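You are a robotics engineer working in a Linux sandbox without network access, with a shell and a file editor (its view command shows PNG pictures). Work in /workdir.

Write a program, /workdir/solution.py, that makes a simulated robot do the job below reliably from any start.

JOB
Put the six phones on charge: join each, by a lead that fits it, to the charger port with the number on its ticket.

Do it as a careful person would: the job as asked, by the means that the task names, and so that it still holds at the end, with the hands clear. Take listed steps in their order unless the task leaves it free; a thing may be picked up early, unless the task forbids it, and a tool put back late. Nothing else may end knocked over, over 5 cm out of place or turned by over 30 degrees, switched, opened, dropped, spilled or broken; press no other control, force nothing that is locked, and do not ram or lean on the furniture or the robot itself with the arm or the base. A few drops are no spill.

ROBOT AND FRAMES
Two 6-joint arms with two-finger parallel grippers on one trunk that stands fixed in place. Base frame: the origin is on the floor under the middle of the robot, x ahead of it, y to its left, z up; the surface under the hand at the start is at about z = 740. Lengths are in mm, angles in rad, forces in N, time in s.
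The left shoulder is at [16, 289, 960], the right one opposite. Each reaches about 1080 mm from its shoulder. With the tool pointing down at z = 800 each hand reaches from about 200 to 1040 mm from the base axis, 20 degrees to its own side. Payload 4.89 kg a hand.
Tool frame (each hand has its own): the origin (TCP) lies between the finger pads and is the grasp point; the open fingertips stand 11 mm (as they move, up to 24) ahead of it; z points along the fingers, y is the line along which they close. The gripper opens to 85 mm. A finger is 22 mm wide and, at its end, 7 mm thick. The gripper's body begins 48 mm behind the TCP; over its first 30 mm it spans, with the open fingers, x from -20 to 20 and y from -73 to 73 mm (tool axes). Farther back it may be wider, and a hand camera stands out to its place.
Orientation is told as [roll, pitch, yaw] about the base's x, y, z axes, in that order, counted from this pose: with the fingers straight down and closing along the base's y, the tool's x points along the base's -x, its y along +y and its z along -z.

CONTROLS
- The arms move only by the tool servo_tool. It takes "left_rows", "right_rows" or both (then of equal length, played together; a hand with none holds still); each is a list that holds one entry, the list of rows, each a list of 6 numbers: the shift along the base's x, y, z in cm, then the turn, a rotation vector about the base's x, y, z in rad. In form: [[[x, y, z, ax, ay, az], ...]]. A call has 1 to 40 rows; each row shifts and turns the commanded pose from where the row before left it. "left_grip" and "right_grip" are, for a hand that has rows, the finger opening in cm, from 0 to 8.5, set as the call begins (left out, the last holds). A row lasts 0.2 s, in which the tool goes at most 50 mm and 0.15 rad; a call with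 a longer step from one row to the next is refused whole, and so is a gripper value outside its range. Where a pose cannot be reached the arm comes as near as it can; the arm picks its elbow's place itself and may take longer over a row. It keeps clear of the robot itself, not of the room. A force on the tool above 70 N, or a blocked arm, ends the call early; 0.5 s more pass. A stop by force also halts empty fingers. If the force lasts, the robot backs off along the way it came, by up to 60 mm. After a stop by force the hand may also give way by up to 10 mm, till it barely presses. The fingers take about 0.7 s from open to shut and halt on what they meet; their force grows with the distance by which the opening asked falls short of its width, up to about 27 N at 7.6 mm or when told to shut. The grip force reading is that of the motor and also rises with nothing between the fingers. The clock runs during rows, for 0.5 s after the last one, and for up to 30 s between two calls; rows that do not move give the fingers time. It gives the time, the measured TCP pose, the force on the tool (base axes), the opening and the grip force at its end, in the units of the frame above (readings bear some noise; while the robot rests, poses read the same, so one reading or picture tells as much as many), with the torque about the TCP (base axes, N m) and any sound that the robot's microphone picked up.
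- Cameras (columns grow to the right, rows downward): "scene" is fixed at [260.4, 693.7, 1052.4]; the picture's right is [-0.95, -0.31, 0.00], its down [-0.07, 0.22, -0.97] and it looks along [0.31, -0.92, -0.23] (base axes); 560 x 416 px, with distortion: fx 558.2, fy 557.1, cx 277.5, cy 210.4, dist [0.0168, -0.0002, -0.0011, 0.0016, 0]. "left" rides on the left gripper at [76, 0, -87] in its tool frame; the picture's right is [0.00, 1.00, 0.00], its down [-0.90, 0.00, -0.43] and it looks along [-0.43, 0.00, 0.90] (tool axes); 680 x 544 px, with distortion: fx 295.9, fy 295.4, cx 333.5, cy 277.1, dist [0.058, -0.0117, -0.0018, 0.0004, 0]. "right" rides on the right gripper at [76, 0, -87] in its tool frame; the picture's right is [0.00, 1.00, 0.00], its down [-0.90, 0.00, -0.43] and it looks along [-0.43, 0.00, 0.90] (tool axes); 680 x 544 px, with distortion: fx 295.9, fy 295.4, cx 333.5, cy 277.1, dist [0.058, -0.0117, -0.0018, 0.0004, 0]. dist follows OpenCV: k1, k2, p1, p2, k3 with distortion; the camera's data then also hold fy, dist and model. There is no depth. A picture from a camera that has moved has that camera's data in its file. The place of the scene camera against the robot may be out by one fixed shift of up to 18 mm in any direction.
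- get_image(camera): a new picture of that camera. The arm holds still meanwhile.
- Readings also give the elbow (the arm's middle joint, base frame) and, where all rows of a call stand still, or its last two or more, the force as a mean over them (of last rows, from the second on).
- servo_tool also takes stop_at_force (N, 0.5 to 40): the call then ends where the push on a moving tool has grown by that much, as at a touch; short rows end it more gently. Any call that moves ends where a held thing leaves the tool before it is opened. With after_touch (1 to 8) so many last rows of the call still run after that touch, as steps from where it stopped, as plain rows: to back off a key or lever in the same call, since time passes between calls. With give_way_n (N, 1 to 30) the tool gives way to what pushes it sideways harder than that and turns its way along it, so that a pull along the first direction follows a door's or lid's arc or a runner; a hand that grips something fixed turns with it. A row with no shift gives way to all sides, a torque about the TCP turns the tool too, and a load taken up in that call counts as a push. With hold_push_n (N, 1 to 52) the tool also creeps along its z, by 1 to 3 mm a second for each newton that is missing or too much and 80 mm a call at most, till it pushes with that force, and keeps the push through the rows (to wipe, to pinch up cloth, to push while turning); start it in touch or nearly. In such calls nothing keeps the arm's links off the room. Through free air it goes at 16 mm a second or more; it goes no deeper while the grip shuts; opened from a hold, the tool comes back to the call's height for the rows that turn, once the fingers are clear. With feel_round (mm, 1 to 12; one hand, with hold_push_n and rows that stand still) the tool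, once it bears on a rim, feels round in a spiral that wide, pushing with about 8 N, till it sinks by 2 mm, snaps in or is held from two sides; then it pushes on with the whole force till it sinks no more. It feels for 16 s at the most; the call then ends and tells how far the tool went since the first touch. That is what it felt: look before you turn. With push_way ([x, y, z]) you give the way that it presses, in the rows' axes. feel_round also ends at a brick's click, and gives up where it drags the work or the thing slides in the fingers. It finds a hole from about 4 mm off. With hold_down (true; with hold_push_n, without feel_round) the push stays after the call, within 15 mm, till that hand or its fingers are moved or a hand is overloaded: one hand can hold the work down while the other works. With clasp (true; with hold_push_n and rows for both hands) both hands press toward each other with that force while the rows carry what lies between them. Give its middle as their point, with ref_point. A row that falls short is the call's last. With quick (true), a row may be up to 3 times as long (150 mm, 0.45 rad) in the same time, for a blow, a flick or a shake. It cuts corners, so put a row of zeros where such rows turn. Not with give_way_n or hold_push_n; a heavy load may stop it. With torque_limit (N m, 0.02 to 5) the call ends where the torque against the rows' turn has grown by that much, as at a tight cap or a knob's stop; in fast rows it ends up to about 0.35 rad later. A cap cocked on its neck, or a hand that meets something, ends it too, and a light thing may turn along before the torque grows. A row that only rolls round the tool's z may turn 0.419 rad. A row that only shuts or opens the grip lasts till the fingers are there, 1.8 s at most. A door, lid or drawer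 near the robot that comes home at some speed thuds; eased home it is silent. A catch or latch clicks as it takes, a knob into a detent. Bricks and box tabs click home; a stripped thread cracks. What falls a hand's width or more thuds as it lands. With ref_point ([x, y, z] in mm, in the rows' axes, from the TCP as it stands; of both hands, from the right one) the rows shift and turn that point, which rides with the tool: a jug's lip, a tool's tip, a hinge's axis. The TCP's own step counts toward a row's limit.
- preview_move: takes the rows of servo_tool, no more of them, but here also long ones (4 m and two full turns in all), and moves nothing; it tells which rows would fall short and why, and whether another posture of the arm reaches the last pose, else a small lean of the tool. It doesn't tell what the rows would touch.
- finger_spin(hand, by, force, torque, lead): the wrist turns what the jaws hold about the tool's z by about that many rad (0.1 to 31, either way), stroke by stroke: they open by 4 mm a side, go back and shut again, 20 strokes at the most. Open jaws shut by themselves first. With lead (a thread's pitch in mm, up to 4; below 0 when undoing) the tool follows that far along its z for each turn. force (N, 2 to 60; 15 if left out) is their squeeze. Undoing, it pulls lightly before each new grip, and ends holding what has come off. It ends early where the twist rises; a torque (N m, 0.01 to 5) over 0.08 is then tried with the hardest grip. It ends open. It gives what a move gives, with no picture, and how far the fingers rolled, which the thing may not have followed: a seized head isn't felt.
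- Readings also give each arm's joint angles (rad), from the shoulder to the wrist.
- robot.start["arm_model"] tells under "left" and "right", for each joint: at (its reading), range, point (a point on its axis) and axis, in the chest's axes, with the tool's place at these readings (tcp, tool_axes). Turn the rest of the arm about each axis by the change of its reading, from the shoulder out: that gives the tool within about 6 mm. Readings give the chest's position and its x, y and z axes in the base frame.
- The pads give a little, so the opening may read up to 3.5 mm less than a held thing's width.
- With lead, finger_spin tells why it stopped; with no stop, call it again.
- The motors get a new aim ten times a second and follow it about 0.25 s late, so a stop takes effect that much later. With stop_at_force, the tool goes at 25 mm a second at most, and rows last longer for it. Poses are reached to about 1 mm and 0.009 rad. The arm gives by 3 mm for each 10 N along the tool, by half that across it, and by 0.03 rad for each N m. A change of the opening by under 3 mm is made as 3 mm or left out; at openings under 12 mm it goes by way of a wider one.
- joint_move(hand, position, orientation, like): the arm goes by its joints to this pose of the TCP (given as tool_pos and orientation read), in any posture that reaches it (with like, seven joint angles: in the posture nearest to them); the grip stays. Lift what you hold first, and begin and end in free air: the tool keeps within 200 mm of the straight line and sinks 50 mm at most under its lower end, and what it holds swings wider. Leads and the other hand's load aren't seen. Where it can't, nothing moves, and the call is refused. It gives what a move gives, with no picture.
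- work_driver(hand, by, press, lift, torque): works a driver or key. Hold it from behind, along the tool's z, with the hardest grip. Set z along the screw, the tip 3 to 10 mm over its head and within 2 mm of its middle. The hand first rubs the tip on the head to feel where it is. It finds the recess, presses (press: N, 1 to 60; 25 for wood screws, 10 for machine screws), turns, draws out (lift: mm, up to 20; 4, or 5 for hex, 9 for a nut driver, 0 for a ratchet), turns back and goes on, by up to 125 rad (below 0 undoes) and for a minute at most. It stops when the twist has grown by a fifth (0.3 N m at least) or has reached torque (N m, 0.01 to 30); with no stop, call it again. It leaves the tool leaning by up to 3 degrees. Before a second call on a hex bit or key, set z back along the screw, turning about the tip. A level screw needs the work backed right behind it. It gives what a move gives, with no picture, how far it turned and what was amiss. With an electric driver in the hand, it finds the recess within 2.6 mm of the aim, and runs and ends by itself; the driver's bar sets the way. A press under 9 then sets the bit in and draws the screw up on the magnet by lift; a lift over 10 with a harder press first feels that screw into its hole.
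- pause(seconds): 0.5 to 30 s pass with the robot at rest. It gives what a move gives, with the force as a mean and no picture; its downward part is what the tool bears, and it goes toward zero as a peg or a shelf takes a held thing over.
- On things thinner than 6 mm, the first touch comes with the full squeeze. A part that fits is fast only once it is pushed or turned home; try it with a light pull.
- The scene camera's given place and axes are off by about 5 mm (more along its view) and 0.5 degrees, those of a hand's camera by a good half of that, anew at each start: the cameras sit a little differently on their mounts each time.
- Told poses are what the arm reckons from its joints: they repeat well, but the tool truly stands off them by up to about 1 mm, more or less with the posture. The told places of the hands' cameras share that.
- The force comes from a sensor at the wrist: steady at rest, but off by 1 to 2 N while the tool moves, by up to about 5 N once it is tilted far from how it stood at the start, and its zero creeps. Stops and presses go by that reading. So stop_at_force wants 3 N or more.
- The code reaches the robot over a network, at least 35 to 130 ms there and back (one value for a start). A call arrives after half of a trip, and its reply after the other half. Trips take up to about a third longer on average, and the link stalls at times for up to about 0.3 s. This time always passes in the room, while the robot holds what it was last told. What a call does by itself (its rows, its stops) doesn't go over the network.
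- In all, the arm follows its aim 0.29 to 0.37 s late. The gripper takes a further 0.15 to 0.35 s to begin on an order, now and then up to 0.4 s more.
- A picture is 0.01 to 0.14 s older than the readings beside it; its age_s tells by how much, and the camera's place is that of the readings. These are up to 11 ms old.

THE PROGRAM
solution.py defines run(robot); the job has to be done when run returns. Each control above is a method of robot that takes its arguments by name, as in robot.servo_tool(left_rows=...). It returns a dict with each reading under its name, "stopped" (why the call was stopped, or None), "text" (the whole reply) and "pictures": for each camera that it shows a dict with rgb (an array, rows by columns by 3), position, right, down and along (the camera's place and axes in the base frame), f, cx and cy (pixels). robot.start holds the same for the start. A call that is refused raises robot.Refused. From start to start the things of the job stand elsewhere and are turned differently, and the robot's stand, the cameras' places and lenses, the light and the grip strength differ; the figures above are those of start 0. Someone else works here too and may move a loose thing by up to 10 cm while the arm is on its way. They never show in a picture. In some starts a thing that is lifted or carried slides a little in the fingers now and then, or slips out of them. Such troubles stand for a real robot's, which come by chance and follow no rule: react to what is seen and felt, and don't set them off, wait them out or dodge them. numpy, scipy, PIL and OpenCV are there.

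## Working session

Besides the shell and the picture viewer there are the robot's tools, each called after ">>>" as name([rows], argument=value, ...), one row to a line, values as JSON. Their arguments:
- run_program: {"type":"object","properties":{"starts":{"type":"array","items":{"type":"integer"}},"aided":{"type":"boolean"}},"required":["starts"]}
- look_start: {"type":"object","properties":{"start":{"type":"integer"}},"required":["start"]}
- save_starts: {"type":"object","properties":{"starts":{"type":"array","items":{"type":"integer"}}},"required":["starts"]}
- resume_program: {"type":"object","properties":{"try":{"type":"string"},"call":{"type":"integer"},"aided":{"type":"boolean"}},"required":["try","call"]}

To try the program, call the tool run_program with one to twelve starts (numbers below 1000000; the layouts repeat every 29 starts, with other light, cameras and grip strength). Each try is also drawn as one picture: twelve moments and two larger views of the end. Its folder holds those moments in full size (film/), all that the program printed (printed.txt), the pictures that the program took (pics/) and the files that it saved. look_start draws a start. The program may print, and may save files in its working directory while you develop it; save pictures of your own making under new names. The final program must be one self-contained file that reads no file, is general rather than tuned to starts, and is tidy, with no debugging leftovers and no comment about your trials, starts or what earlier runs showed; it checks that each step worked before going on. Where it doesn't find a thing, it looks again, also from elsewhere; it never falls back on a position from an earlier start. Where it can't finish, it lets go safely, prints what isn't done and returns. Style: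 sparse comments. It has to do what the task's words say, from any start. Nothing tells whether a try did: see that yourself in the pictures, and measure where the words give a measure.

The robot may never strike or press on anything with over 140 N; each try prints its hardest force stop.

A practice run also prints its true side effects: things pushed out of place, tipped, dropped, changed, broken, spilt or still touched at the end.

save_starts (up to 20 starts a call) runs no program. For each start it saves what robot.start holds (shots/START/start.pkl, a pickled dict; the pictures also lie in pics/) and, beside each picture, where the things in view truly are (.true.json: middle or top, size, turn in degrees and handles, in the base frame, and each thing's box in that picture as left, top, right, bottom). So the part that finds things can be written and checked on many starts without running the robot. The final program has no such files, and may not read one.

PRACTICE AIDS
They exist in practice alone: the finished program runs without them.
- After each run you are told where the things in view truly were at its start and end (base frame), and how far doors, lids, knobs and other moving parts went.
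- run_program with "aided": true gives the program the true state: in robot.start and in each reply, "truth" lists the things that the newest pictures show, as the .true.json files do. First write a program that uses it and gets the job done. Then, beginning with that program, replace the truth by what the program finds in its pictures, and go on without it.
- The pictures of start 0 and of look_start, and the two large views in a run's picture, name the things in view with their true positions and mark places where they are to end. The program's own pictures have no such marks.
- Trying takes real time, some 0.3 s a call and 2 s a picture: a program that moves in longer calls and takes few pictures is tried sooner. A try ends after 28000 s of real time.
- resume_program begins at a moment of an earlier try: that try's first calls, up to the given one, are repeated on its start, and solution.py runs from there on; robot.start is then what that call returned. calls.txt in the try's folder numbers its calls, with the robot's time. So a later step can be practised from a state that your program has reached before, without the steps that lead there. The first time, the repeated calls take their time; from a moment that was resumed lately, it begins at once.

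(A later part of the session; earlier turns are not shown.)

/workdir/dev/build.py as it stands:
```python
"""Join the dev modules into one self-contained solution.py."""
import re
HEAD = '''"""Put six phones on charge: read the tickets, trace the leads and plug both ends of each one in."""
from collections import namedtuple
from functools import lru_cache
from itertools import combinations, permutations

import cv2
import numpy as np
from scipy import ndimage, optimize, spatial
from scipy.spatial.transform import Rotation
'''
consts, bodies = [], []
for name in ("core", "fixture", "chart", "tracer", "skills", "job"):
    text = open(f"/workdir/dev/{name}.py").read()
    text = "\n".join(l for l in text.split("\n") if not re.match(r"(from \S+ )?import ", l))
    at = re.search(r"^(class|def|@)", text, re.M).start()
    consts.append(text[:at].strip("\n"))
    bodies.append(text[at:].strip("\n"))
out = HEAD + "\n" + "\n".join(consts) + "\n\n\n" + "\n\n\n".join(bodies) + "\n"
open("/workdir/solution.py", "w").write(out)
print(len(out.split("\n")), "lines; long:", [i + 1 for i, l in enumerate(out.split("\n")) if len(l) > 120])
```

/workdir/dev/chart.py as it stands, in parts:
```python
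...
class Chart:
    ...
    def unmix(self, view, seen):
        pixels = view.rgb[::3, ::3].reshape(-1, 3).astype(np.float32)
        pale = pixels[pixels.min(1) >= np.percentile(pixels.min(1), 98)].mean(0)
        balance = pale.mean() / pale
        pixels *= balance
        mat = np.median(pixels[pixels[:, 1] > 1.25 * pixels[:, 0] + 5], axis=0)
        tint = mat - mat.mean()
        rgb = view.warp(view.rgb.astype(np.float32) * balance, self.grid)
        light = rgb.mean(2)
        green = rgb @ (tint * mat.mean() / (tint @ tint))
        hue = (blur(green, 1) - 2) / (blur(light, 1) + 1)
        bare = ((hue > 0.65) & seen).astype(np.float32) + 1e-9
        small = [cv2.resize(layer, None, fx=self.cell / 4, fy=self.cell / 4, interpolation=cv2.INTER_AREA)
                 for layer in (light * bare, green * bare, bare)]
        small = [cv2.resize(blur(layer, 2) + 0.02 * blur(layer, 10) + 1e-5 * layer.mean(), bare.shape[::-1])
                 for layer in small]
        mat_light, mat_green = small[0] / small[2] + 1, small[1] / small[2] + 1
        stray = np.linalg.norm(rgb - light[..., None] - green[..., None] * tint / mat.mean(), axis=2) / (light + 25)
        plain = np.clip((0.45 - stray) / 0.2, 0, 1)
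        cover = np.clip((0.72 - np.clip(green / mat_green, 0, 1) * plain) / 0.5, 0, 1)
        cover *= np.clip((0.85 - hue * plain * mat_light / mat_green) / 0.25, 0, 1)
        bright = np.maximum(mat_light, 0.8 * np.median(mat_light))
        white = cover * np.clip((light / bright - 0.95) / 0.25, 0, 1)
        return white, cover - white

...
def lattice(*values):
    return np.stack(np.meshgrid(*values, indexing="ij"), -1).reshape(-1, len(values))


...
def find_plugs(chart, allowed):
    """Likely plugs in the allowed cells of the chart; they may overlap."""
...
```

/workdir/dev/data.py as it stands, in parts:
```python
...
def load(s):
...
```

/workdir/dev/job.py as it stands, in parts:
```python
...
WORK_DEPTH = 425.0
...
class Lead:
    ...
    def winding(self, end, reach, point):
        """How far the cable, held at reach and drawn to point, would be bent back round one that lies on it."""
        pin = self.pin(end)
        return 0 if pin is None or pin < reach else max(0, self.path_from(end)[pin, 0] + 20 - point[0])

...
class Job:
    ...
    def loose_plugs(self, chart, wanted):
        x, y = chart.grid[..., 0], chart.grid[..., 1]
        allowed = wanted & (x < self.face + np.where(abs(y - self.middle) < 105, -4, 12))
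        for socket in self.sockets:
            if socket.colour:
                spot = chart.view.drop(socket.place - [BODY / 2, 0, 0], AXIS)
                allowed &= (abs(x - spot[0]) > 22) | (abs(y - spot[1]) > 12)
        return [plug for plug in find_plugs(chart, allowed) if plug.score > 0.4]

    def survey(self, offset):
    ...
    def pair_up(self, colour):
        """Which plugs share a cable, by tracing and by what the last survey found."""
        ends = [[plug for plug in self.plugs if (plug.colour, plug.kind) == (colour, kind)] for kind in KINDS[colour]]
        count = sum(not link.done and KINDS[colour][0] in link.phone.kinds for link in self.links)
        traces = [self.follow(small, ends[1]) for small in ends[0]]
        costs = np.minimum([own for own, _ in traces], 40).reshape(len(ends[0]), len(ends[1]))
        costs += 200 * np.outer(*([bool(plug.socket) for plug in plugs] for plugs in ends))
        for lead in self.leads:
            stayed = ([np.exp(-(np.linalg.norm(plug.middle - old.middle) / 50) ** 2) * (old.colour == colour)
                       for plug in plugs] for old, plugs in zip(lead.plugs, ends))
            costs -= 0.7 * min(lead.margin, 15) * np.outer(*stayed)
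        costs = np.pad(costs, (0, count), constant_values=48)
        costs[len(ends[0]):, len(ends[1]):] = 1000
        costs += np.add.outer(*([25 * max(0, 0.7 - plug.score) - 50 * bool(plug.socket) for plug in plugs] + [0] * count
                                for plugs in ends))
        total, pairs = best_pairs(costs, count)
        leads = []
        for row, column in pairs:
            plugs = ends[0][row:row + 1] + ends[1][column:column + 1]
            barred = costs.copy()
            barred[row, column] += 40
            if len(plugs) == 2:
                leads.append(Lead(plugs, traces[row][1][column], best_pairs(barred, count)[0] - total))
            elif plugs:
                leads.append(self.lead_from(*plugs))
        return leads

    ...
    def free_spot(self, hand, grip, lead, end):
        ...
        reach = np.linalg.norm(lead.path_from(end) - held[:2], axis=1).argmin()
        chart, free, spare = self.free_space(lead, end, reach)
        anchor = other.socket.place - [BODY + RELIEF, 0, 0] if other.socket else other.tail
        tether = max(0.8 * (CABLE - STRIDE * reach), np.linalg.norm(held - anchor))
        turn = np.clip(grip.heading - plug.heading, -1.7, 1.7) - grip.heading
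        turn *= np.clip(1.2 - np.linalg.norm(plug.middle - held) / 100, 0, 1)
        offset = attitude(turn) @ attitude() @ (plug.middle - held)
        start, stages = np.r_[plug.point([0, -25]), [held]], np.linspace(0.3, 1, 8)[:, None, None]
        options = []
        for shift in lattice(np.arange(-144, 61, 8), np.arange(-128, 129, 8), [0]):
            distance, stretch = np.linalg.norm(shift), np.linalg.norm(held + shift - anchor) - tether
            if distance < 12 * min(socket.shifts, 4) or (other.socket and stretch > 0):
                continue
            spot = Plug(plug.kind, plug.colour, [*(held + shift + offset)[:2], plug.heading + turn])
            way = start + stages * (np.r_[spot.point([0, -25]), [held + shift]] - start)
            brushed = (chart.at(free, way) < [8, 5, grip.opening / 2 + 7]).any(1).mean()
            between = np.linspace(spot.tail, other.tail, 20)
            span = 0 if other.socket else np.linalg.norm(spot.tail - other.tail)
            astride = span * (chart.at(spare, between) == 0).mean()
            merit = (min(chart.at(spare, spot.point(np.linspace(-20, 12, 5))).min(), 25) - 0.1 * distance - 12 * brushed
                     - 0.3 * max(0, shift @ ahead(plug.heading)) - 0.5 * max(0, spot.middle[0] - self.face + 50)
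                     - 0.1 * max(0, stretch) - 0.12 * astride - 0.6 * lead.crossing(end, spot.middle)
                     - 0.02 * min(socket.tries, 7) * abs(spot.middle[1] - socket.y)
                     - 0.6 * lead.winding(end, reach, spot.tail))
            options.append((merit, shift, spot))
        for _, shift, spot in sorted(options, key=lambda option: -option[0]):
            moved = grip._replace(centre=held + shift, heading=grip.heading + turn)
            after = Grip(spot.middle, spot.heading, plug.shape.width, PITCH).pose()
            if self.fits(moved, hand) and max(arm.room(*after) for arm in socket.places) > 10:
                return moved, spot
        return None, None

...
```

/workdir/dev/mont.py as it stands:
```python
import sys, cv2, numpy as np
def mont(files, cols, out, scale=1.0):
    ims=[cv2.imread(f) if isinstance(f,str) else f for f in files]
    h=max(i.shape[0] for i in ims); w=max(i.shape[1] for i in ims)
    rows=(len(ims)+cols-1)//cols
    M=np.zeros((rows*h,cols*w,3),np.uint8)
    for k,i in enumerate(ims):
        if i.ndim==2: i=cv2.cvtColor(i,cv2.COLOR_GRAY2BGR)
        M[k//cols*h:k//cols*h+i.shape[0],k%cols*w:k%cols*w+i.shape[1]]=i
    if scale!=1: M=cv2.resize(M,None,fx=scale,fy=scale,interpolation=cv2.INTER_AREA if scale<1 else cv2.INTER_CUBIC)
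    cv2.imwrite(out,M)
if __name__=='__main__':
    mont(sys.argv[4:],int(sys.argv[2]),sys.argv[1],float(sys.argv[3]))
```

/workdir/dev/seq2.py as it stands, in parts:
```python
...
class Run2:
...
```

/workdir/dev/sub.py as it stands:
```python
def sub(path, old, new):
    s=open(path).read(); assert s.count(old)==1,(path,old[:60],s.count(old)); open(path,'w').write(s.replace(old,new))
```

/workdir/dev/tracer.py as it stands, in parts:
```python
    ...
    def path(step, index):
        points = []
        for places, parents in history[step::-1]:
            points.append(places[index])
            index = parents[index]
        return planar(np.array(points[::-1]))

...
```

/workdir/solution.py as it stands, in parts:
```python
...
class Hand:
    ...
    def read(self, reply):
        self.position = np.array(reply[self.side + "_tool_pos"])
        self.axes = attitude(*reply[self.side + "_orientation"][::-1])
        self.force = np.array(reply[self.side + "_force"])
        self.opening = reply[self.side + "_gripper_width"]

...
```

```bash
cd /workdir/dev; python t9.py > /workdir/out/t9_old.txt 2>&1 &
sleep 8; cd /workdir/dev; python - <<'EOF'
from sub import sub
sub('chart.py','''        green = rgb @ (tint * mat.mean() / (tint @ tint))
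''','''        axis = tint - 0.35 * (tint[0] - tint[2]) * np.array([1, 0, -1])  # nearly blind to warm and cool light
        green = rgb @ (axis * mat.mean() / (tint @ axis))
''')
sub('chart.py','''        cover = np.clip((0.72 - np.clip(green / mat_green, 0, 1) * plain) / 0.5, 0, 1)
''','''        green -= 0.4 * np.maximum(light - 1.5 * mat_light, 0)
        cover = np.clip((0.72 - np.clip(green / mat_green, 0, 1) * plain) / 0.5, 0, 1)
''')
sub('job.py','''        costs = np.pad(costs, (0, count), constant_values=48)
        costs[len(ends[0]):, len(ends[1]):] = 1000
''','''        costs = np.pad(costs, (0, count), constant_values=48)  # a plug whose mate is not seen
        costs[len(ends[0]):, len(ends[1]):] = 65  # a lead that is not seen at all
''')
sub('job.py','''        return [plug for plug in find_plugs(chart, allowed) if plug.score > 0.4]
''','''        return [plug for plug in find_plugs(chart, allowed) if plug.score > 0.4 and plug.middle[0] < self.face + 8]
''')
sub('job.py','''        options = []
        for shift in lattice(np.arange(-144''','''        headroom = min(lead.path[:, 0].min(), plug.middle[0] - 60, other.middle[0] - 60) - self.face + WORK_DEPTH
        options = []
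        for shift in lattice(np.arange(-144''')
sub('job.py','''                     - 0.6 * lead.winding(end, reach, spot.tail))
''','''                     - 0.6 * lead.winding(end, reach, spot.tail) - 0.5 * max(0, -shift[0] - headroom))
''')
EOF
python t9.py > /workdir/out/t9_new.txt 2>&1; wait; diff <(sed 's/ [0-9.]*$//' /workdir/out/t9_old.txt) <(sed 's/ [0-9.]*$//' /workdir/out/t9_new.txt) | cut -c1-200; grep -c FAIL /workdir/out/t9_*.txt; for f in /workdir/out/t9_*.txt; do grep -o ' s[0-9]' $f | wc -l; done
```

```text
2,3c2,3
< 1 s4a(0,16) s4w(-80,-40) 1a 1w 3w 3a 6a 6w 4w 4a 5a 5w s2w(-48,-32) 2a 2w
< 2 s4w(-48,20) s5a(-48,-24) 1a 1w s3a(-96,8) 6w 6a 3a 3w 4a 4w 5a 5w 2a 2w
---
> 1 s4a(0,16) s4w(-80,-40) 1a 1w 3w 3a 6a 6w 4w 4a 5a 5w s2w(-40,-48) 2a 2w
> 2 s4w(-48,20) s5a(-48,-24) 1a 1w s3a(-88,16) 6w 6a 3a 3w 4a 4w 5a 5w 2a 2w
5c5
< 4 s4w(-16,24) s5a(-40,40) 1w 1a 6w 6a 3w 3a 4a 4w 2a 2w s5w(-16,32) 5a 5w
---
> 4 s4w(-16,24) s5a(-40,40) 1w 1a 6w 6a 3w 3a 4a 4w 2a 2w s5w(-40,40) 5a 5w
7,9c7,9
< 6 s5a(-64,16) s2a(-54,26) 1a 1w s4w(-47,-6) 6a 6w 3w 3a 4a 4w 5a 5w s2w(-38,33) 2a 2w
< 7 s4w(-41,-27) 1a 1w s6w(-64,-15) 3w 3a 6a 6w 4a 4w 5a 5w s2w(-40,32) 2a 2w
< 8 s5a(-64,0) 1w 1a s3a(-56,32) 6w 6a 3w 3a 4a 4w 2a 2w 5a 5w
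---
> 6 s5a(-64,16) s2a(-54,19) 1a 1w s4w(-47,-6) 6a 6w 3w 3a 4a 4w 5a 5w s2w(-38,33) 2a 2w
> 7 s4w(-42,-34) 1a 1w s6w(-40,-15) 3w 3a 6a 6w 4a 4w 5a 5w s2w(-40,32) 2a 2w
> 8 s5a(-64,0) 1w 1a s3a(-48,32) 6w 6a 3w 3a 4a 4w 2a 2w 5a 5w
12c12
< 11 s4w(-104,32) 1a 1w 6w 6a 3w 3a s2w(-15,11) 4a 4w 5a 5w 2a 2w
---
> 11 s4w(-104,32) 1a 1w 6w 6a 3w 3a s2w(-71,3) 4a 4w 5a 5w 2a 2w
14,15c14,15
< 13 1a 1w 6a 6w 3w 3a 4a 4w 5a 5w s2w(-40,32) 2a 2w
< 22 s5a(-104,32) 1a 1w 3a 3w 6a 6w s4w(-8,-16) 4a 4w s2w(-49,-28) 2a 2w s5w(-48,48) 5a 5w
---
> 13 1a 1w 6a 6w 3w 3a 4a 4w s2w(-40,32) 2a 2w 5a 5w
> 22 s5a(-120,32) 1a 1w 3a 3w 6a 6w s4w(-8,-16) 4a 4w s2w(-49,-28) 2a 2w s5w(-32,48) 5a 5w
/workdir/out/t9_new.txt:0
/workdir/out/t9_old.txt:0
41
41
```

```bash
cd /workdir; python dev/build.py; python -m pyflakes solution.py 2>/dev/null; python -c "import ast;ast.parse(open('solution.py').read())"; cp solution.py dev/solution_039.py; diff dev/solution_036.py solution.py
```

```text
1337 lines; long: []
325c325,326
<         green = rgb @ (tint * mat.mean() / (tint @ tint))
---
>         axis = tint - 0.35 * (tint[0] - tint[2]) * np.array([1, 0, -1])  # nearly blind to warm and cool light
>         green = rgb @ (axis * mat.mean() / (tint @ axis))
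334a336
>         green -= 0.4 * np.maximum(light - 1.5 * mat_light, 0)
863c865
<         return [plug for plug in find_plugs(chart, allowed) if plug.score > 0.4]
---
>         return [plug for plug in find_plugs(chart, allowed) if plug.score > 0.4 and plug.middle[0] < self.face + 8]
929,930c931,932
<         costs = np.pad(costs, (0, count), constant_values=48)
<         costs[len(ends[0]):, len(ends[1]):] = 1000
---
>         costs = np.pad(costs, (0, count), constant_values=48)  # a plug whose mate is not seen
>         costs[len(ends[0]):, len(ends[1]):] = 65  # a lead that is not seen at all
1088a1091
>         headroom = min(lead.path[:, 0].min(), plug.middle[0] - 60, other.middle[0] - 60) - self.face + WORK_DEPTH
1104c1107
<                      - 0.6 * lead.winding(end, reach, spot.tail))
---
>                      - 0.6 * lead.winding(end, reach, spot.tail) - 0.5 * max(0, -shift[0] - headroom))
```

>>> run_program(starts=[2052,2053,2054,2056,2057,2058,2081,2084,2072,2062,2065,2078], aided=false)

```text
start 2052: the program ran to its end; ended at 944 s after 538 calls; force stops 0; side effects: none; picture: runs/042_start2052/film.png
truly, at the start (base frame, mm): white charging lead middle [683.0, 164.0, 744.0]; wide plug middle [782.0, 171.0, 747.0], turned -69.0 degrees; small flat plug middle [770.0, 225.0, 744.0], turned -69.0 degrees; black charging lead middle [745.0, 142.0, 742.0]; wide plug middle [831.0, 83.0, 744.0], turned -111.0 degrees; round pin plug middle [848.0, 132.0, 744.0], turned -110.0 degrees; white charging lead middle [739.0, -11.0, 742.0]; wide plug middle [814.0, -81.0, 744.0], turned -119.0 degrees; small flat plug middle [838.0, -35.0, 744.0], turned -119.0 degrees; white charging lead middle [748.0, -154.0, 742.0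]; wide plug middle [847.0, -179.0, 744.0], turned -119.0 degrees; small flat plug middle [821.0, -224.0, 744.0], turned -119.0 degrees; black charging lead middle [718.0, -273.0, 742.0]; wide plug middle [816.0, -302.0, 744.0], turned -121.0 degrees; round pin plug middle [791.0, -348.0, 744.0], turned -121.0 degrees; white charging lead middle [746.0, -473.0, 742.0]
truly, at the end (base frame, mm): white charging lead middle [795.0, 61.0, 765.0]; wide plug middle [865.0, -75.0, 771.0], turned -91.0 degrees; small flat plug middle [864.0, 195.0, 772.0], turned -90.0 degrees; black charging lead middle [786.0, -11.0, 761.0]; wide plug middle [865.0, -134.0, 771.0], turned -93.0 degrees; round pin plug middle [868.0, 110.0, 772.0], turned -90.0 degrees; white charging lead middle [767.0, -7.0, 755.0]; wide plug middle [865.0, -45.0, 771.0], turned -90.0 degrees; small flat plug middle [864.0, 28.0, 772.0], turned -90.0 degrees; white charging lead middle [773.0, -186.0, 754.0]; wide plug middle [865.0, -105.0, 771.0], turned -90.0 degrees; small flat plug middle [864.0, -268.0, 772.0], turned -90.0 degrees; black charging lead middle [771.0, -273.0, 755.0]; wide plug middle [865.0, -195.0, 771.0], turned -88.0 degrees; round pin plug middle [868.0, -350.0, 772.0], turned -90.0 degrees; white charging lead middle [797.0, -300.0, 764.0]

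start 2053: the program ran to its end; ended at 1265 s after 717 calls; force stops 0; side effects: none; picture: runs/042_start2053/film.png
truly, at the start (base frame, mm): white charging lead middle [660.0, 242.0, 742.0]; wide plug middle [753.0, 198.0, 744.0], turned -101.0 degrees; small flat plug middle [762.0, 249.0, 744.0], turned -101.0 degrees; black charging lead middle [569.0, 34.0, 744.0]; wide plug middle [666.0, 63.0, 745.0], turned -57.0 degrees; round pin plug middle [641.0, 113.0, 744.0], turned -57.0 degrees; white charging lead middle [637.0, 21.0, 742.0]; wide plug middle [722.0, -37.0, 744.0], turned -110.0 degrees; small flat plug middle [738.0, 13.0, 744.0], turned -109.0 degrees; white charging lead middle [593.0, -95.0, 742.0]; wide plug middle [695.0, -108.0, 744.0], turned -112.0 degrees; small flat plug middle [674.0, -155.0, 744.0], turned -112.0 degrees; black charging lead middle [663.0, -206.0, 742.0]; wide plug middle [754.0, -161.0, 744.0], turned -78.0 degrees; round pin plug middle [767.0, -211.0, 744.0], turned -78.0 degrees; white charging lead middle [526.0, -362.0, 742.0]
truly, at the end (base frame, mm): white charging lead middle [694.0, 111.0, 765.0]; wide plug middle [765.0, -24.0, 772.0], turned -92.0 degrees; small flat plug middle [764.0, 245.0, 772.0], turned -90.0 degrees; black charging lead middle [688.0, 34.0, 762.0]; wide plug middle [765.0, -84.0, 772.0], turned -93.0 degrees; round pin plug middle [768.0, 161.0, 772.0], turned -90.0 degrees; white charging lead middle [667.0, 44.0, 755.0]; wide plug middle [765.0, 5.0, 772.0], turned -90.0 degrees; small flat plug middle [764.0, 78.0, 772.0], turned -90.0 degrees; white charging lead middle [672.0, -136.0, 755.0]; wide plug middle [765.0, -55.0, 771.0], turned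 -90.0 degrees; small flat plug middle [764.0, -218.0, 772.0], turned -90.0 degrees; black charging lead middle [671.0, -222.0, 755.0]; wide plug middle [765.0, -145.0, 772.0], turned -88.0 degrees; round pin plug middle [768.0, -299.0, 772.0], turned -90.0 degrees; white charging lead middle [697.0, -251.0, 765.0]

start 2054: the program ran to its end; ended at 731 s after 422 calls; force stops 0; side effects: none; picture: runs/042_start2054/film.png
truly, at the start (base frame, mm): white charging lead middle [518.0, 219.0, 742.0]; wide plug middle [599.0, 155.0, 744.0], turned -113.0 degrees; small flat plug middle [619.0, 203.0, 744.0], turned -113.0 degrees; black charging lead middle [569.0, 77.0, 742.0]; wide plug middle [672.0, 73.0, 744.0], turned -78.0 degrees; round pin plug middle [663.0, 124.0, 744.0], turned -78.0 degrees; white charging lead middle [510.0, -62.0, 742.0]; wide plug middle [607.0, -97.0, 744.0], turned -95.0 degrees; small flat plug middle [611.0, -45.0, 744.0], turned -95.0 degrees; white charging lead middle [597.0, -177.0, 742.0]; wide plug middle [700.0, -174.0, 744.0], turned -103.0 degrees; small flat plug middle [687.0, -224.0, 744.0], turned -103.0 degrees; black charging lead middle [592.0, -293.0, 742.0]; wide plug middle [693.0, -313.0, 744.0], turned -116.0 degrees; round pin plug middle [673.0, -361.0, 744.0], turned -116.0 degrees; white charging lead middle [443.0, -381.0, 742.0]
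truly, at the end (base frame, mm): white charging lead middle [644.0, 61.0, 766.0]; wide plug middle [715.0, -74.0, 772.0], turned -92.0 degrees; small flat plug middle [714.0, 195.0, 772.0], turned -90.0 degrees; black charging lead middle [636.0, -12.0, 761.0]; wide plug middle [715.0, -134.0, 771.0], turned -93.0 degrees; round pin plug middle [718.0, 110.0, 772.0], turned -90.0 degrees; white charging lead middle [617.0, -6.0, 755.0]; wide plug middle [715.0, -45.0, 771.0], turned -90.0 degrees; small flat plug middle [714.0, 28.0, 772.0], turned -90.0 degrees; white charging lead middle [623.0, -186.0, 754.0]; wide plug middle [715.0, -105.0, 771.0], turned -90.0 degrees; small flat plug middle [714.0, -268.0, 772.0], turned -90.0 degrees; black charging lead middle [621.0, -274.0, 755.0]; wide plug middle [715.0, -195.0, 772.0], turned -88.0 degrees; round pin plug middle [718.0, -350.0, 772.0], turned -90.0 degrees; white charging lead middle [647.0, -301.0, 765.0]

start 2056: the program ran to its end; ended at 1049 s after 589 calls; force stops 0; side effects: none; picture: runs/042_start2056/film.png
truly, at the start (base frame, mm): white charging lead middle [528.0, 234.0, 742.0]; wide plug middle [629.0, 214.0, 744.0], turned -87.0 degrees; small flat plug middle [625.0, 266.0, 744.0], turned -87.0 degrees; black charging lead middle [628.0, 203.0, 743.0]; wide plug middle [691.0, 125.0, 744.0], turned -130.0 degrees; round pin plug middle [727.0, 163.0, 744.0], turned -130.0 degrees; white charging lead middle [657.0, 74.0, 742.0]; wide plug middle [728.0, -1.0, 744.0], turned -122.0 degrees; small flat plug middle [755.0, 44.0, 744.0], turned -122.0 degrees; white charging lead middle [611.0, -172.0, 743.0]; wide plug middle [696.0, -112.0, 744.0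], turned -68.0 degrees; small flat plug middle [710.0, -161.0, 745.0], turned -67.0 degrees; black charging lead middle [676.0, -219.0, 744.0]; wide plug middle [769.0, -222.0, 744.0], turned -110.0 degrees; round pin plug middle [773.0, -274.0, 744.0], turned -112.0 degrees; white charging lead middle [626.0, -343.0, 742.0]
truly, at the end (base frame, mm): white charging lead middle [694.0, 112.0, 766.0]; wide plug middle [765.0, -24.0, 772.0], turned -93.0 degrees; small flat plug middle [764.0, 245.0, 772.0], turned -90.0 degrees; black charging lead middle [685.0, 38.0, 762.0]; wide plug middle [765.0, -84.0, 772.0], turned -93.0 degrees; round pin plug middle [768.0, 160.0, 772.0], turned -89.0 degrees; white charging lead middle [667.0, 44.0, 755.0]; wide plug middle [765.0, 5.0, 772.0], turned -90.0 degrees; small flat plug middle [764.0, 78.0, 772.0], turned -90.0 degrees; white charging lead middle [674.0, -144.0, 754.0]; wide plug middle [765.0, -54.0, 771.0], turned -90.0 degrees; small flat plug middle [764.0, -217.0, 772.0], turned -90.0 degrees; black charging lead middle [671.0, -224.0, 756.0]; wide plug middle [765.0, -145.0, 772.0], turned -88.0 degrees; round pin plug middle [768.0, -300.0, 772.0], turned -90.0 degrees; white charging lead middle [696.0, -250.0, 765.0]

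start 2057: the program ran to its end; ended at 735 s after 422 calls; force stops 0; side effects: none; picture: runs/042_start2057/film.png
truly, at the start (base frame, mm): white charging lead middle [515.0, 264.0, 742.0]; wide plug middle [602.0, 207.0, 744.0], turned -108.0 degrees; small flat plug middle [617.0, 257.0, 744.0], turned -108.0 degrees; black charging lead middle [474.0, 159.0, 742.0]; wide plug middle [564.0, 110.0, 744.0], turned -104.0 degrees; round pin plug middle [579.0, 160.0, 744.0], turned -104.0 degrees; white charging lead middle [481.0, 39.0, 742.0]; wide plug middle [555.0, -33.0, 744.0], turned -120.0 degrees; small flat plug middle [580.0, 13.0, 744.0], turned -120.0 degrees; white charging lead middle [554.0, -108.0, 742.0]; wide plug middle [654.0, -130.0, 744.0], turned -117.0 degrees; small flat plug middle [629.0, -175.0, 744.0], turned -117.0 degrees; black charging lead middle [477.0, -261.0, 742.0]; wide plug middle [578.0, -249.0, 744.0], turned -98.0 degrees; round pin plug middle [573.0, -301.0, 744.0], turned -98.0 degrees; white charging lead middle [515.0, -367.0, 742.0]
truly, at the end (base frame, mm): white charging lead middle [594.0, 111.0, 765.0]; wide plug middle [665.0, -25.0, 771.0], turned -92.0 degrees; small flat plug middle [664.0, 245.0, 772.0], turned -90.0 degrees; black charging lead middle [586.0, 38.0, 762.0]; wide plug middle [665.0, -84.0, 772.0], turned -93.0 degrees; round pin plug middle [668.0, 160.0, 772.0], turned -90.0 degrees; white charging lead middle [567.0, 44.0, 755.0]; wide plug middle [665.0, 5.0, 771.0], turned -90.0 degrees; small flat plug middle [664.0, 78.0, 772.0], turned -90.0 degrees; white charging lead middle [572.0, -137.0, 754.0]; wide plug middle [665.0, -55.0, 771.0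], turned -90.0 degrees; small flat plug middle [664.0, -218.0, 772.0], turned -90.0 degrees; black charging lead middle [571.0, -223.0, 755.0]; wide plug middle [665.0, -145.0, 772.0], turned -89.0 degrees; round pin plug middle [668.0, -300.0, 772.0], turned -90.0 degrees; white charging lead middle [596.0, -250.0, 764.0]

start 2058: the program ran to its end; ended at 933 s after 515 calls; force stops 0; side effects: none; picture: runs/042_start2058/film.png
truly, at the start (base frame, mm): white charging lead middle [570.0, 167.0, 742.0]; wide plug middle [671.0, 189.0, 744.0], turned -63.0 degrees; small flat plug middle [646.0, 235.0, 744.0], turned -63.0 degrees; black charging lead middle [576.0, 26.0, 742.0]; wide plug middle [679.0, 54.0, 744.0], turned -61.0 degrees; round pin plug middle [646.0, 99.0, 744.0], turned -64.0 degrees; white charging lead middle [571.0, 9.0, 746.0]; wide plug middle [662.0, -38.0, 745.0], turned -100.0 degrees; small flat plug middle [673.0, 14.0, 745.0], turned -103.0 degrees; white charging lead middle [651.0, -109.0, 742.0]; wide plug middle [737.0, -53.0, 744.0], turned -71.0 degrees; small flat plug middle [752.0, -102.0, 744.0], turned -71.0 degrees; black charging lead middle [585.0, -212.0, 742.0]; wide plug middle [684.0, -189.0, 744.0], turned -92.0 degrees; round pin plug middle [685.0, -241.0, 744.0], turned -92.0 degrees; white charging lead middle [561.0, -350.0, 742.0]
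truly, at the end (base frame, mm): white charging lead middle [694.0, 111.0, 765.0]; wide plug middle [765.0, -24.0, 771.0], turned -93.0 degrees; small flat plug middle [764.0, 245.0, 772.0], turned -90.0 degrees; black charging lead middle [688.0, 40.0, 762.0]; wide plug middle [765.0, -85.0, 771.0], turned -89.0 degrees; round pin plug middle [768.0, 159.0, 772.0], turned -90.0 degrees; white charging lead middle [667.0, 41.0, 755.0]; wide plug middle [765.0, 5.0, 771.0], turned -90.0 degrees; small flat plug middle [764.0, 78.0, 772.0], turned -90.0 degrees; white charging lead middle [672.0, -136.0, 755.0]; wide plug middle [765.0, -55.0, 771.0], turned -90.0 degrees; small flat plug middle [764.0, -218.0, 772.0], turned -90.0 degrees; black charging lead middle [672.0, -222.0, 755.0]; wide plug middle [765.0, -145.0, 771.0], turned -90.0 degrees; round pin plug middle [768.0, -300.0, 772.0], turned -90.0 degrees; white charging lead middle [696.0, -250.0, 765.0]

start 2081: the program ran to its end; ended at 975 s after 538 calls; force stops 0; side effects: none; picture: runs/042_start2081/film.png
truly, at the start (base frame, mm): white charging lead middle [683.0, 164.0, 744.0]; wide plug middle [782.0, 171.0, 747.0], turned -69.0 degrees; small flat plug middle [770.0, 225.0, 744.0], turned -69.0 degrees; black charging lead middle [745.0, 142.0, 742.0]; wide plug middle [831.0, 83.0, 744.0], turned -111.0 degrees; round pin plug middle [848.0, 131.0, 744.0], turned -110.0 degrees; white charging lead middle [739.0, -11.0, 742.0]; wide plug middle [814.0, -82.0, 744.0], turned -119.0 degrees; small flat plug middle [838.0, -35.0, 744.0], turned -119.0 degrees; white charging lead middle [748.0, -154.0, 742.0]; wide plug middle [847.0, -179.0, 744.0],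 turned -119.0 degrees; small flat plug middle [820.0, -224.0, 744.0], turned -119.0 degrees; black charging lead middle [718.0, -273.0, 742.0]; wide plug middle [816.0, -302.0, 744.0], turned -121.0 degrees; round pin plug middle [791.0, -348.0, 744.0], turned -121.0 degrees; white charging lead middle [746.0, -474.0, 742.0]
truly, at the end (base frame, mm): white charging lead middle [794.0, 61.0, 766.0]; wide plug middle [865.0, -75.0, 772.0], turned -92.0 degrees; small flat plug middle [864.0, 195.0, 772.0], turned -90.0 degrees; black charging lead middle [785.0, -12.0, 762.0]; wide plug middle [865.0, -134.0, 772.0], turned -93.0 degrees; round pin plug middle [868.0, 110.0, 772.0], turned -90.0 degrees; white charging lead middle [767.0, -7.0, 755.0]; wide plug middle [865.0, -45.0, 772.0], turned -90.0 degrees; small flat plug middle [864.0, 27.0, 772.0], turned -90.0 degrees; white charging lead middle [772.0, -186.0, 755.0]; wide plug middle [865.0, -105.0, 772.0], turned -90.0 degrees; small flat plug middle [864.0, -267.0, 772.0], turned -90.0 degrees; black charging lead middle [771.0, -273.0, 755.0]; wide plug middle [865.0, -195.0, 771.0], turned -88.0 degrees; round pin plug middle [868.0, -350.0, 772.0], turned -90.0 degrees; white charging lead middle [797.0, -300.0, 765.0]

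start 2084: the program ran to its end; ended at 1091 s after 602 calls; force stops 0; side effects: none; picture: runs/042_start2084/film.png
truly, at the start (base frame, mm): white charging lead middle [748.0, 171.0, 742.0]; wide plug middle [850.0, 185.0, 744.0], turned -67.0 degrees; small flat plug middle [829.0, 233.0, 744.0], turned -67.0 degrees; black charging lead middle [708.0, 66.0, 743.0]; wide plug middle [809.0, 47.0, 745.0], turned -87.0 degrees; round pin plug middle [809.0, 97.0, 744.0], turned -85.0 degrees; white charging lead middle [750.0, 12.0, 743.0]; wide plug middle [827.0, -57.0, 744.0], turned -116.0 degrees; small flat plug middle [849.0, -9.0, 744.0], turned -117.0 degrees; white charging lead middle [706.0, -170.0, 742.0]; wide plug middle [798.0, -126.0, 744.0], turned -80.0 degrees; small flat plug middle [807.0, -178.0, 744.0], turned -80.0 degrees; black charging lead middle [736.0, -263.0, 742.0]; wide plug middle [834.0, -232.0, 744.0], turned -87.0 degrees; round pin plug middle [838.0, -284.0, 744.0], turned -87.0 degrees; white charging lead middle [626.0, -415.0, 742.0]
truly, at the end (base frame, mm): white charging lead middle [794.0, 111.0, 761.0]; wide plug middle [865.0, -24.0, 772.0], turned -94.0 degrees; small flat plug middle [864.0, 244.0, 772.0], turned -90.0 degrees; black charging lead middle [787.0, 41.0, 761.0]; wide plug middle [865.0, -84.0, 771.0], turned -92.0 degrees; round pin plug middle [868.0, 160.0, 772.0], turned -90.0 degrees; white charging lead middle [768.0, 37.0, 754.0]; wide plug middle [865.0, 5.0, 771.0], turned -90.0 degrees; small flat plug middle [864.0, 78.0, 772.0], turned -90.0 degrees; white charging lead middle [772.0, -136.0, 754.0]; wide plug middle [865.0, -55.0, 771.0], turned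 -90.0 degrees; small flat plug middle [864.0, -218.0, 772.0], turned -90.0 degrees; black charging lead middle [771.0, -224.0, 756.0]; wide plug middle [865.0, -145.0, 772.0], turned -88.0 degrees; round pin plug middle [868.0, -300.0, 772.0], turned -90.0 degrees; white charging lead middle [796.0, -252.0, 765.0]

start 2072: the program ran to its end; ended at 907 s after 512 calls; force stops 0; side effects: none; picture: runs/042_start2072/film.png
truly, at the start (base frame, mm): white charging lead middle [646.0, 264.0, 742.0]; wide plug middle [726.0, 199.0, 744.0], turned -115.0 degrees; small flat plug middle [746.0, 247.0, 744.0], turned -115.0 degrees; black charging lead middle [649.0, 102.0, 742.0]; wide plug middle [749.0, 77.0, 744.0], turned -90.0 degrees; round pin plug middle [751.0, 129.0, 744.0], turned -90.0 degrees; white charging lead middle [594.0, -63.0, 743.0]; wide plug middle [697.0, -58.0, 744.0], turned -72.0 degrees; small flat plug middle [681.0, -9.0, 744.0], turned -72.0 degrees; white charging lead middle [563.0, -131.0, 743.0]; wide plug middle [663.0, -110.0, 745.0], turned -93.0 degrees; small flat plug middle [660.0, -162.0, 744.0], turned -93.0 degrees; black charging lead middle [601.0, -318.0, 742.0]; wide plug middle [681.0, -254.0, 744.0], turned -66.0 degrees; round pin plug middle [705.0, -301.0, 744.0], turned -66.0 degrees; white charging lead middle [560.0, -415.0, 742.0]
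truly, at the end (base frame, mm): white charging lead middle [694.0, 61.0, 766.0]; wide plug middle [765.0, -74.0, 772.0], turned -93.0 degrees; small flat plug middle [764.0, 195.0, 772.0], turned -90.0 degrees; black charging lead middle [685.0, -12.0, 762.0]; wide plug middle [765.0, -134.0, 772.0], turned -93.0 degrees; round pin plug middle [768.0, 110.0, 772.0], turned -90.0 degrees; white charging lead middle [667.0, -8.0, 755.0]; wide plug middle [765.0, -45.0, 772.0], turned -90.0 degrees; small flat plug middle [764.0, 28.0, 772.0], turned -90.0 degrees; white charging lead middle [672.0, -184.0, 755.0]; wide plug middle [765.0, -105.0, 771.0], turned -90.0 degrees; small flat plug middle [764.0, -268.0, 772.0], turned -90.0 degrees; black charging lead middle [672.0, -274.0, 755.0]; wide plug middle [765.0, -195.0, 772.0], turned -88.0 degrees; round pin plug middle [768.0, -350.0, 772.0], turned -90.0 degrees; white charging lead middle [696.0, -300.0, 765.0]

start 2062: the program ran to its end; ended at 1075 s after 621 calls; force stops 0; side effects: none; picture: runs/042_start2062/film.png
truly, at the start (base frame, mm): white charging lead middle [693.0, 150.0, 742.0]; wide plug middle [793.0, 125.0, 744.0], turned -89.0 degrees; small flat plug middle [791.0, 177.0, 744.0], turned -89.0 degrees; black charging lead middle [688.0, 3.0, 742.0]; wide plug middle [780.0, -41.0, 744.0], turned -101.0 degrees; round pin plug middle [793.0, 9.0, 744.0], turned -101.0 degrees; white charging lead middle [619.0, -107.0, 742.0]; wide plug middle [721.0, -96.0, 744.0], turned -70.0 degrees; small flat plug middle [702.0, -48.0, 744.0], turned -70.0 degrees; white charging lead middle [703.0, -168.0, 742.0]; wide plug middle [802.0, -143.0, 744.0],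 turned -91.0 degrees; small flat plug middle [800.0, -195.0, 744.0], turned -91.0 degrees; black charging lead middle [607.0, -315.0, 742.0]; wide plug middle [686.0, -250.0, 744.0], turned -65.0 degrees; round pin plug middle [710.0, -296.0, 744.0], turned -65.0 degrees; white charging lead middle [724.0, -359.0, 742.0]
truly, at the end (base frame, mm): white charging lead middle [745.0, 61.0, 764.0]; wide plug middle [815.0, -74.0, 772.0], turned -92.0 degrees; small flat plug middle [814.0, 195.0, 772.0], turned -90.0 degrees; black charging lead middle [737.0, -9.0, 763.0]; wide plug middle [815.0, -135.0, 772.0], turned -91.0 degrees; round pin plug middle [818.0, 110.0, 772.0], turned -90.0 degrees; white charging lead middle [717.0, -6.0, 755.0]; wide plug middle [815.0, -45.0, 771.0], turned -90.0 degrees; small flat plug middle [814.0, 28.0, 772.0], turned -90.0 degrees; white charging lead middle [722.0, -186.0, 755.0]; wide plug middle [815.0, -105.0, 771.0], turned -90.0 degrees; small flat plug middle [814.0, -268.0, 772.0], turned -90.0 degrees; black charging lead middle [722.0, -275.0, 755.0]; wide plug middle [815.0, -195.0, 772.0], turned -88.0 degrees; round pin plug middle [818.0, -350.0, 772.0], turned -90.0 degrees; white charging lead middle [746.0, -300.0, 765.0]

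start 2065: the program ran to its end; ended at 870 s after 523 calls; force stops 0; side effects: none; picture: runs/042_start2065/film.png
truly, at the start (base frame, mm): white charging lead middle [725.0, 306.0, 742.0]; wide plug middle [809.0, 245.0, 744.0], turned -111.0 degrees; small flat plug middle [827.0, 294.0, 744.0], turned -111.0 degrees; black charging lead middle [717.0, 61.0, 743.0]; wide plug middle [820.0, 66.0, 744.0], turned -74.0 degrees; round pin plug middle [807.0, 116.0, 744.0], turned -73.0 degrees; white charging lead middle [698.0, -5.0, 743.0]; wide plug middle [799.0, -23.0, 744.0], turned -87.0 degrees; small flat plug middle [794.0, 29.0, 745.0], turned -86.0 degrees; white charging lead middle [693.0, -110.0, 742.0]; wide plug middle [785.0, -64.0, 744.0], turned -78.0 degrees; small flat plug middle [794.0, -115.0, 744.0], turned -78.0 degrees; black charging lead middle [658.0, -299.0, 742.0]; wide plug middle [740.0, -237.0, 744.0], turned -68.0 degrees; round pin plug middle [762.0, -285.0, 744.0], turned -68.0 degrees; white charging lead middle [621.0, -396.0, 742.0]
truly, at the end (base frame, mm): white charging lead middle [773.0, 106.0, 774.0]; wide plug middle [815.0, -24.0, 772.0], turned -92.0 degrees; small flat plug middle [814.0, 245.0, 772.0], turned -89.0 degrees; black charging lead middle [736.0, 37.0, 762.0]; wide plug middle [815.0, -85.0, 772.0], turned -91.0 degrees; round pin plug middle [818.0, 159.0, 772.0], turned -90.0 degrees; white charging lead middle [717.0, 38.0, 755.0]; wide plug middle [815.0, 5.0, 771.0], turned -90.0 degrees; small flat plug middle [814.0, 78.0, 771.0], turned -90.0 degrees; white charging lead middle [722.0, -136.0, 755.0]; wide plug middle [815.0, -55.0, 772.0], turned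 -90.0 degrees; small flat plug middle [814.0, -218.0, 772.0], turned -90.0 degrees; black charging lead middle [722.0, -223.0, 755.0]; wide plug middle [815.0, -145.0, 772.0], turned -89.0 degrees; round pin plug middle [818.0, -300.0, 772.0], turned -90.0 degrees; white charging lead middle [746.0, -250.0, 765.0]

start 2078: the program ran to its end; ended at 1046 s after 629 calls; force stops 0; side effects: none; picture: runs/042_start2078/film.png
truly, at the start (base frame, mm): white charging lead middle [551.0, 233.0, 742.0]; wide plug middle [637.0, 177.0, 744.0], turned -108.0 degrees; small flat plug middle [653.0, 226.0, 744.0], turned -108.0 degrees; black charging lead middle [632.0, 105.0, 742.0]; wide plug middle [732.0, 79.0, 744.0], turned -90.0 degrees; round pin plug middle [735.0, 131.0, 744.0], turned -90.0 degrees; white charging lead middle [639.0, -17.0, 742.0]; wide plug middle [742.0, -12.0, 744.0], turned -73.0 degrees; small flat plug middle [725.0, 38.0, 744.0], turned -73.0 degrees; white charging lead middle [638.0, -90.0, 744.0]; wide plug middle [737.0, -65.0, 745.0], turned -92.0 degrees; small flat plug middle [736.0, -118.0, 744.0], turned -92.0 degrees; black charging lead middle [595.0, -294.0, 742.0]; wide plug middle [691.0, -261.0, 744.0], turned -85.0 degrees; round pin plug middle [698.0, -312.0, 744.0], turned -85.0 degrees; white charging lead middle [648.0, -479.0, 742.0]
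truly, at the end (base frame, mm): white charging lead middle [694.0, 112.0, 765.0]; wide plug middle [765.0, -24.0, 771.0], turned -92.0 degrees; small flat plug middle [764.0, 245.0, 772.0], turned -90.0 degrees; black charging lead middle [686.0, 39.0, 761.0]; wide plug middle [765.0, -84.0, 772.0], turned -93.0 degrees; round pin plug middle [768.0, 159.0, 772.0], turned -90.0 degrees; white charging lead middle [667.0, 42.0, 755.0]; wide plug middle [765.0, 5.0, 771.0], turned -90.0 degrees; small flat plug middle [764.0, 78.0, 772.0], turned -90.0 degrees; white charging lead middle [672.0, -136.0, 754.0]; wide plug middle [765.0, -55.0, 771.0], turned -90.0 degrees; small flat plug middle [764.0, -218.0, 772.0], turned -90.0 degrees; black charging lead middle [671.0, -223.0, 755.0]; wide plug middle [765.0, -145.0, 772.0], turned -88.0 degrees; round pin plug middle [768.0, -300.0, 772.0], turned -90.0 degrees; white charging lead middle [697.0, -250.0, 765.0]
```

```bash
cd /workdir/dev; cat > t25.py <<'EOF'
"""end pictures and signs of recoveries in unlogged runs"""
import sys,glob,os,json,cv2,numpy as np
from seq2 import Run2
from mont import mont
ims=[]
for d in sorted(glob.glob(f'/workdir/runs/{sys.argv[1]}_*')):
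    R=Run2(os.path.basename(d),0,0)
    low=[n for n,f in R.files.items() if n>R.surveys[0] and abs(json.load(open(f[:-4]+'.json'))['position'][2]-843)<8]
    rep=[b for a,b in zip(R.surveys[::1],R.surveys[1:]) if b-a in (3,6)]
    print(os.path.basename(d),repr(open(d+'/printed.txt').read()),'socket re-looks',low,'repeat surveys',rep)
    f=cv2.imread(d+'/film.png'); c=f[780:980,880:1210].copy(); cv2.putText(c,d[-4:],(4,16),0,.6,(0,255,255),2)
    e=cv2.imread(sorted(glob.glob(d+'/film/*.png'))[-1]); cv2.putText(e,d[-4:],(4,20),0,.7,(0,255,255),2); ims.append(e)
mont(ims,3,'/workdir/out/m2.png',1.0)
EOF
python t25.py 042; sed -i 's/x0=-480/x0=-330/' seq2.py; python seq2.py 042_start2065 829 -70 20 440
```

```text
042_start2052 '' socket re-looks [] repeat surveys []
042_start2053 '' socket re-looks [308, 310, 312] repeat surveys []
042_start2054 '' socket re-looks [] repeat surveys []
042_start2056 '' socket re-looks [] repeat surveys []
042_start2057 '' socket re-looks [] repeat surveys []
042_start2058 '' socket re-looks [] repeat surveys []
042_start2062 '' socket re-looks [] repeat surveys []
042_start2065 '' socket re-looks [] repeat surveys []
042_start2072 '' socket re-looks [] repeat surveys []
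042_start2078 '' socket re-looks [] repeat surveys []
042_start2081 '' socket re-looks [] repeat surveys []
042_start2084 '' socket re-looks [] repeat surveys []
[44, 67, 92, 119, 144, 169, 194, 219, 244, 269, 294, 319, 344, 369, 394, 419]
```

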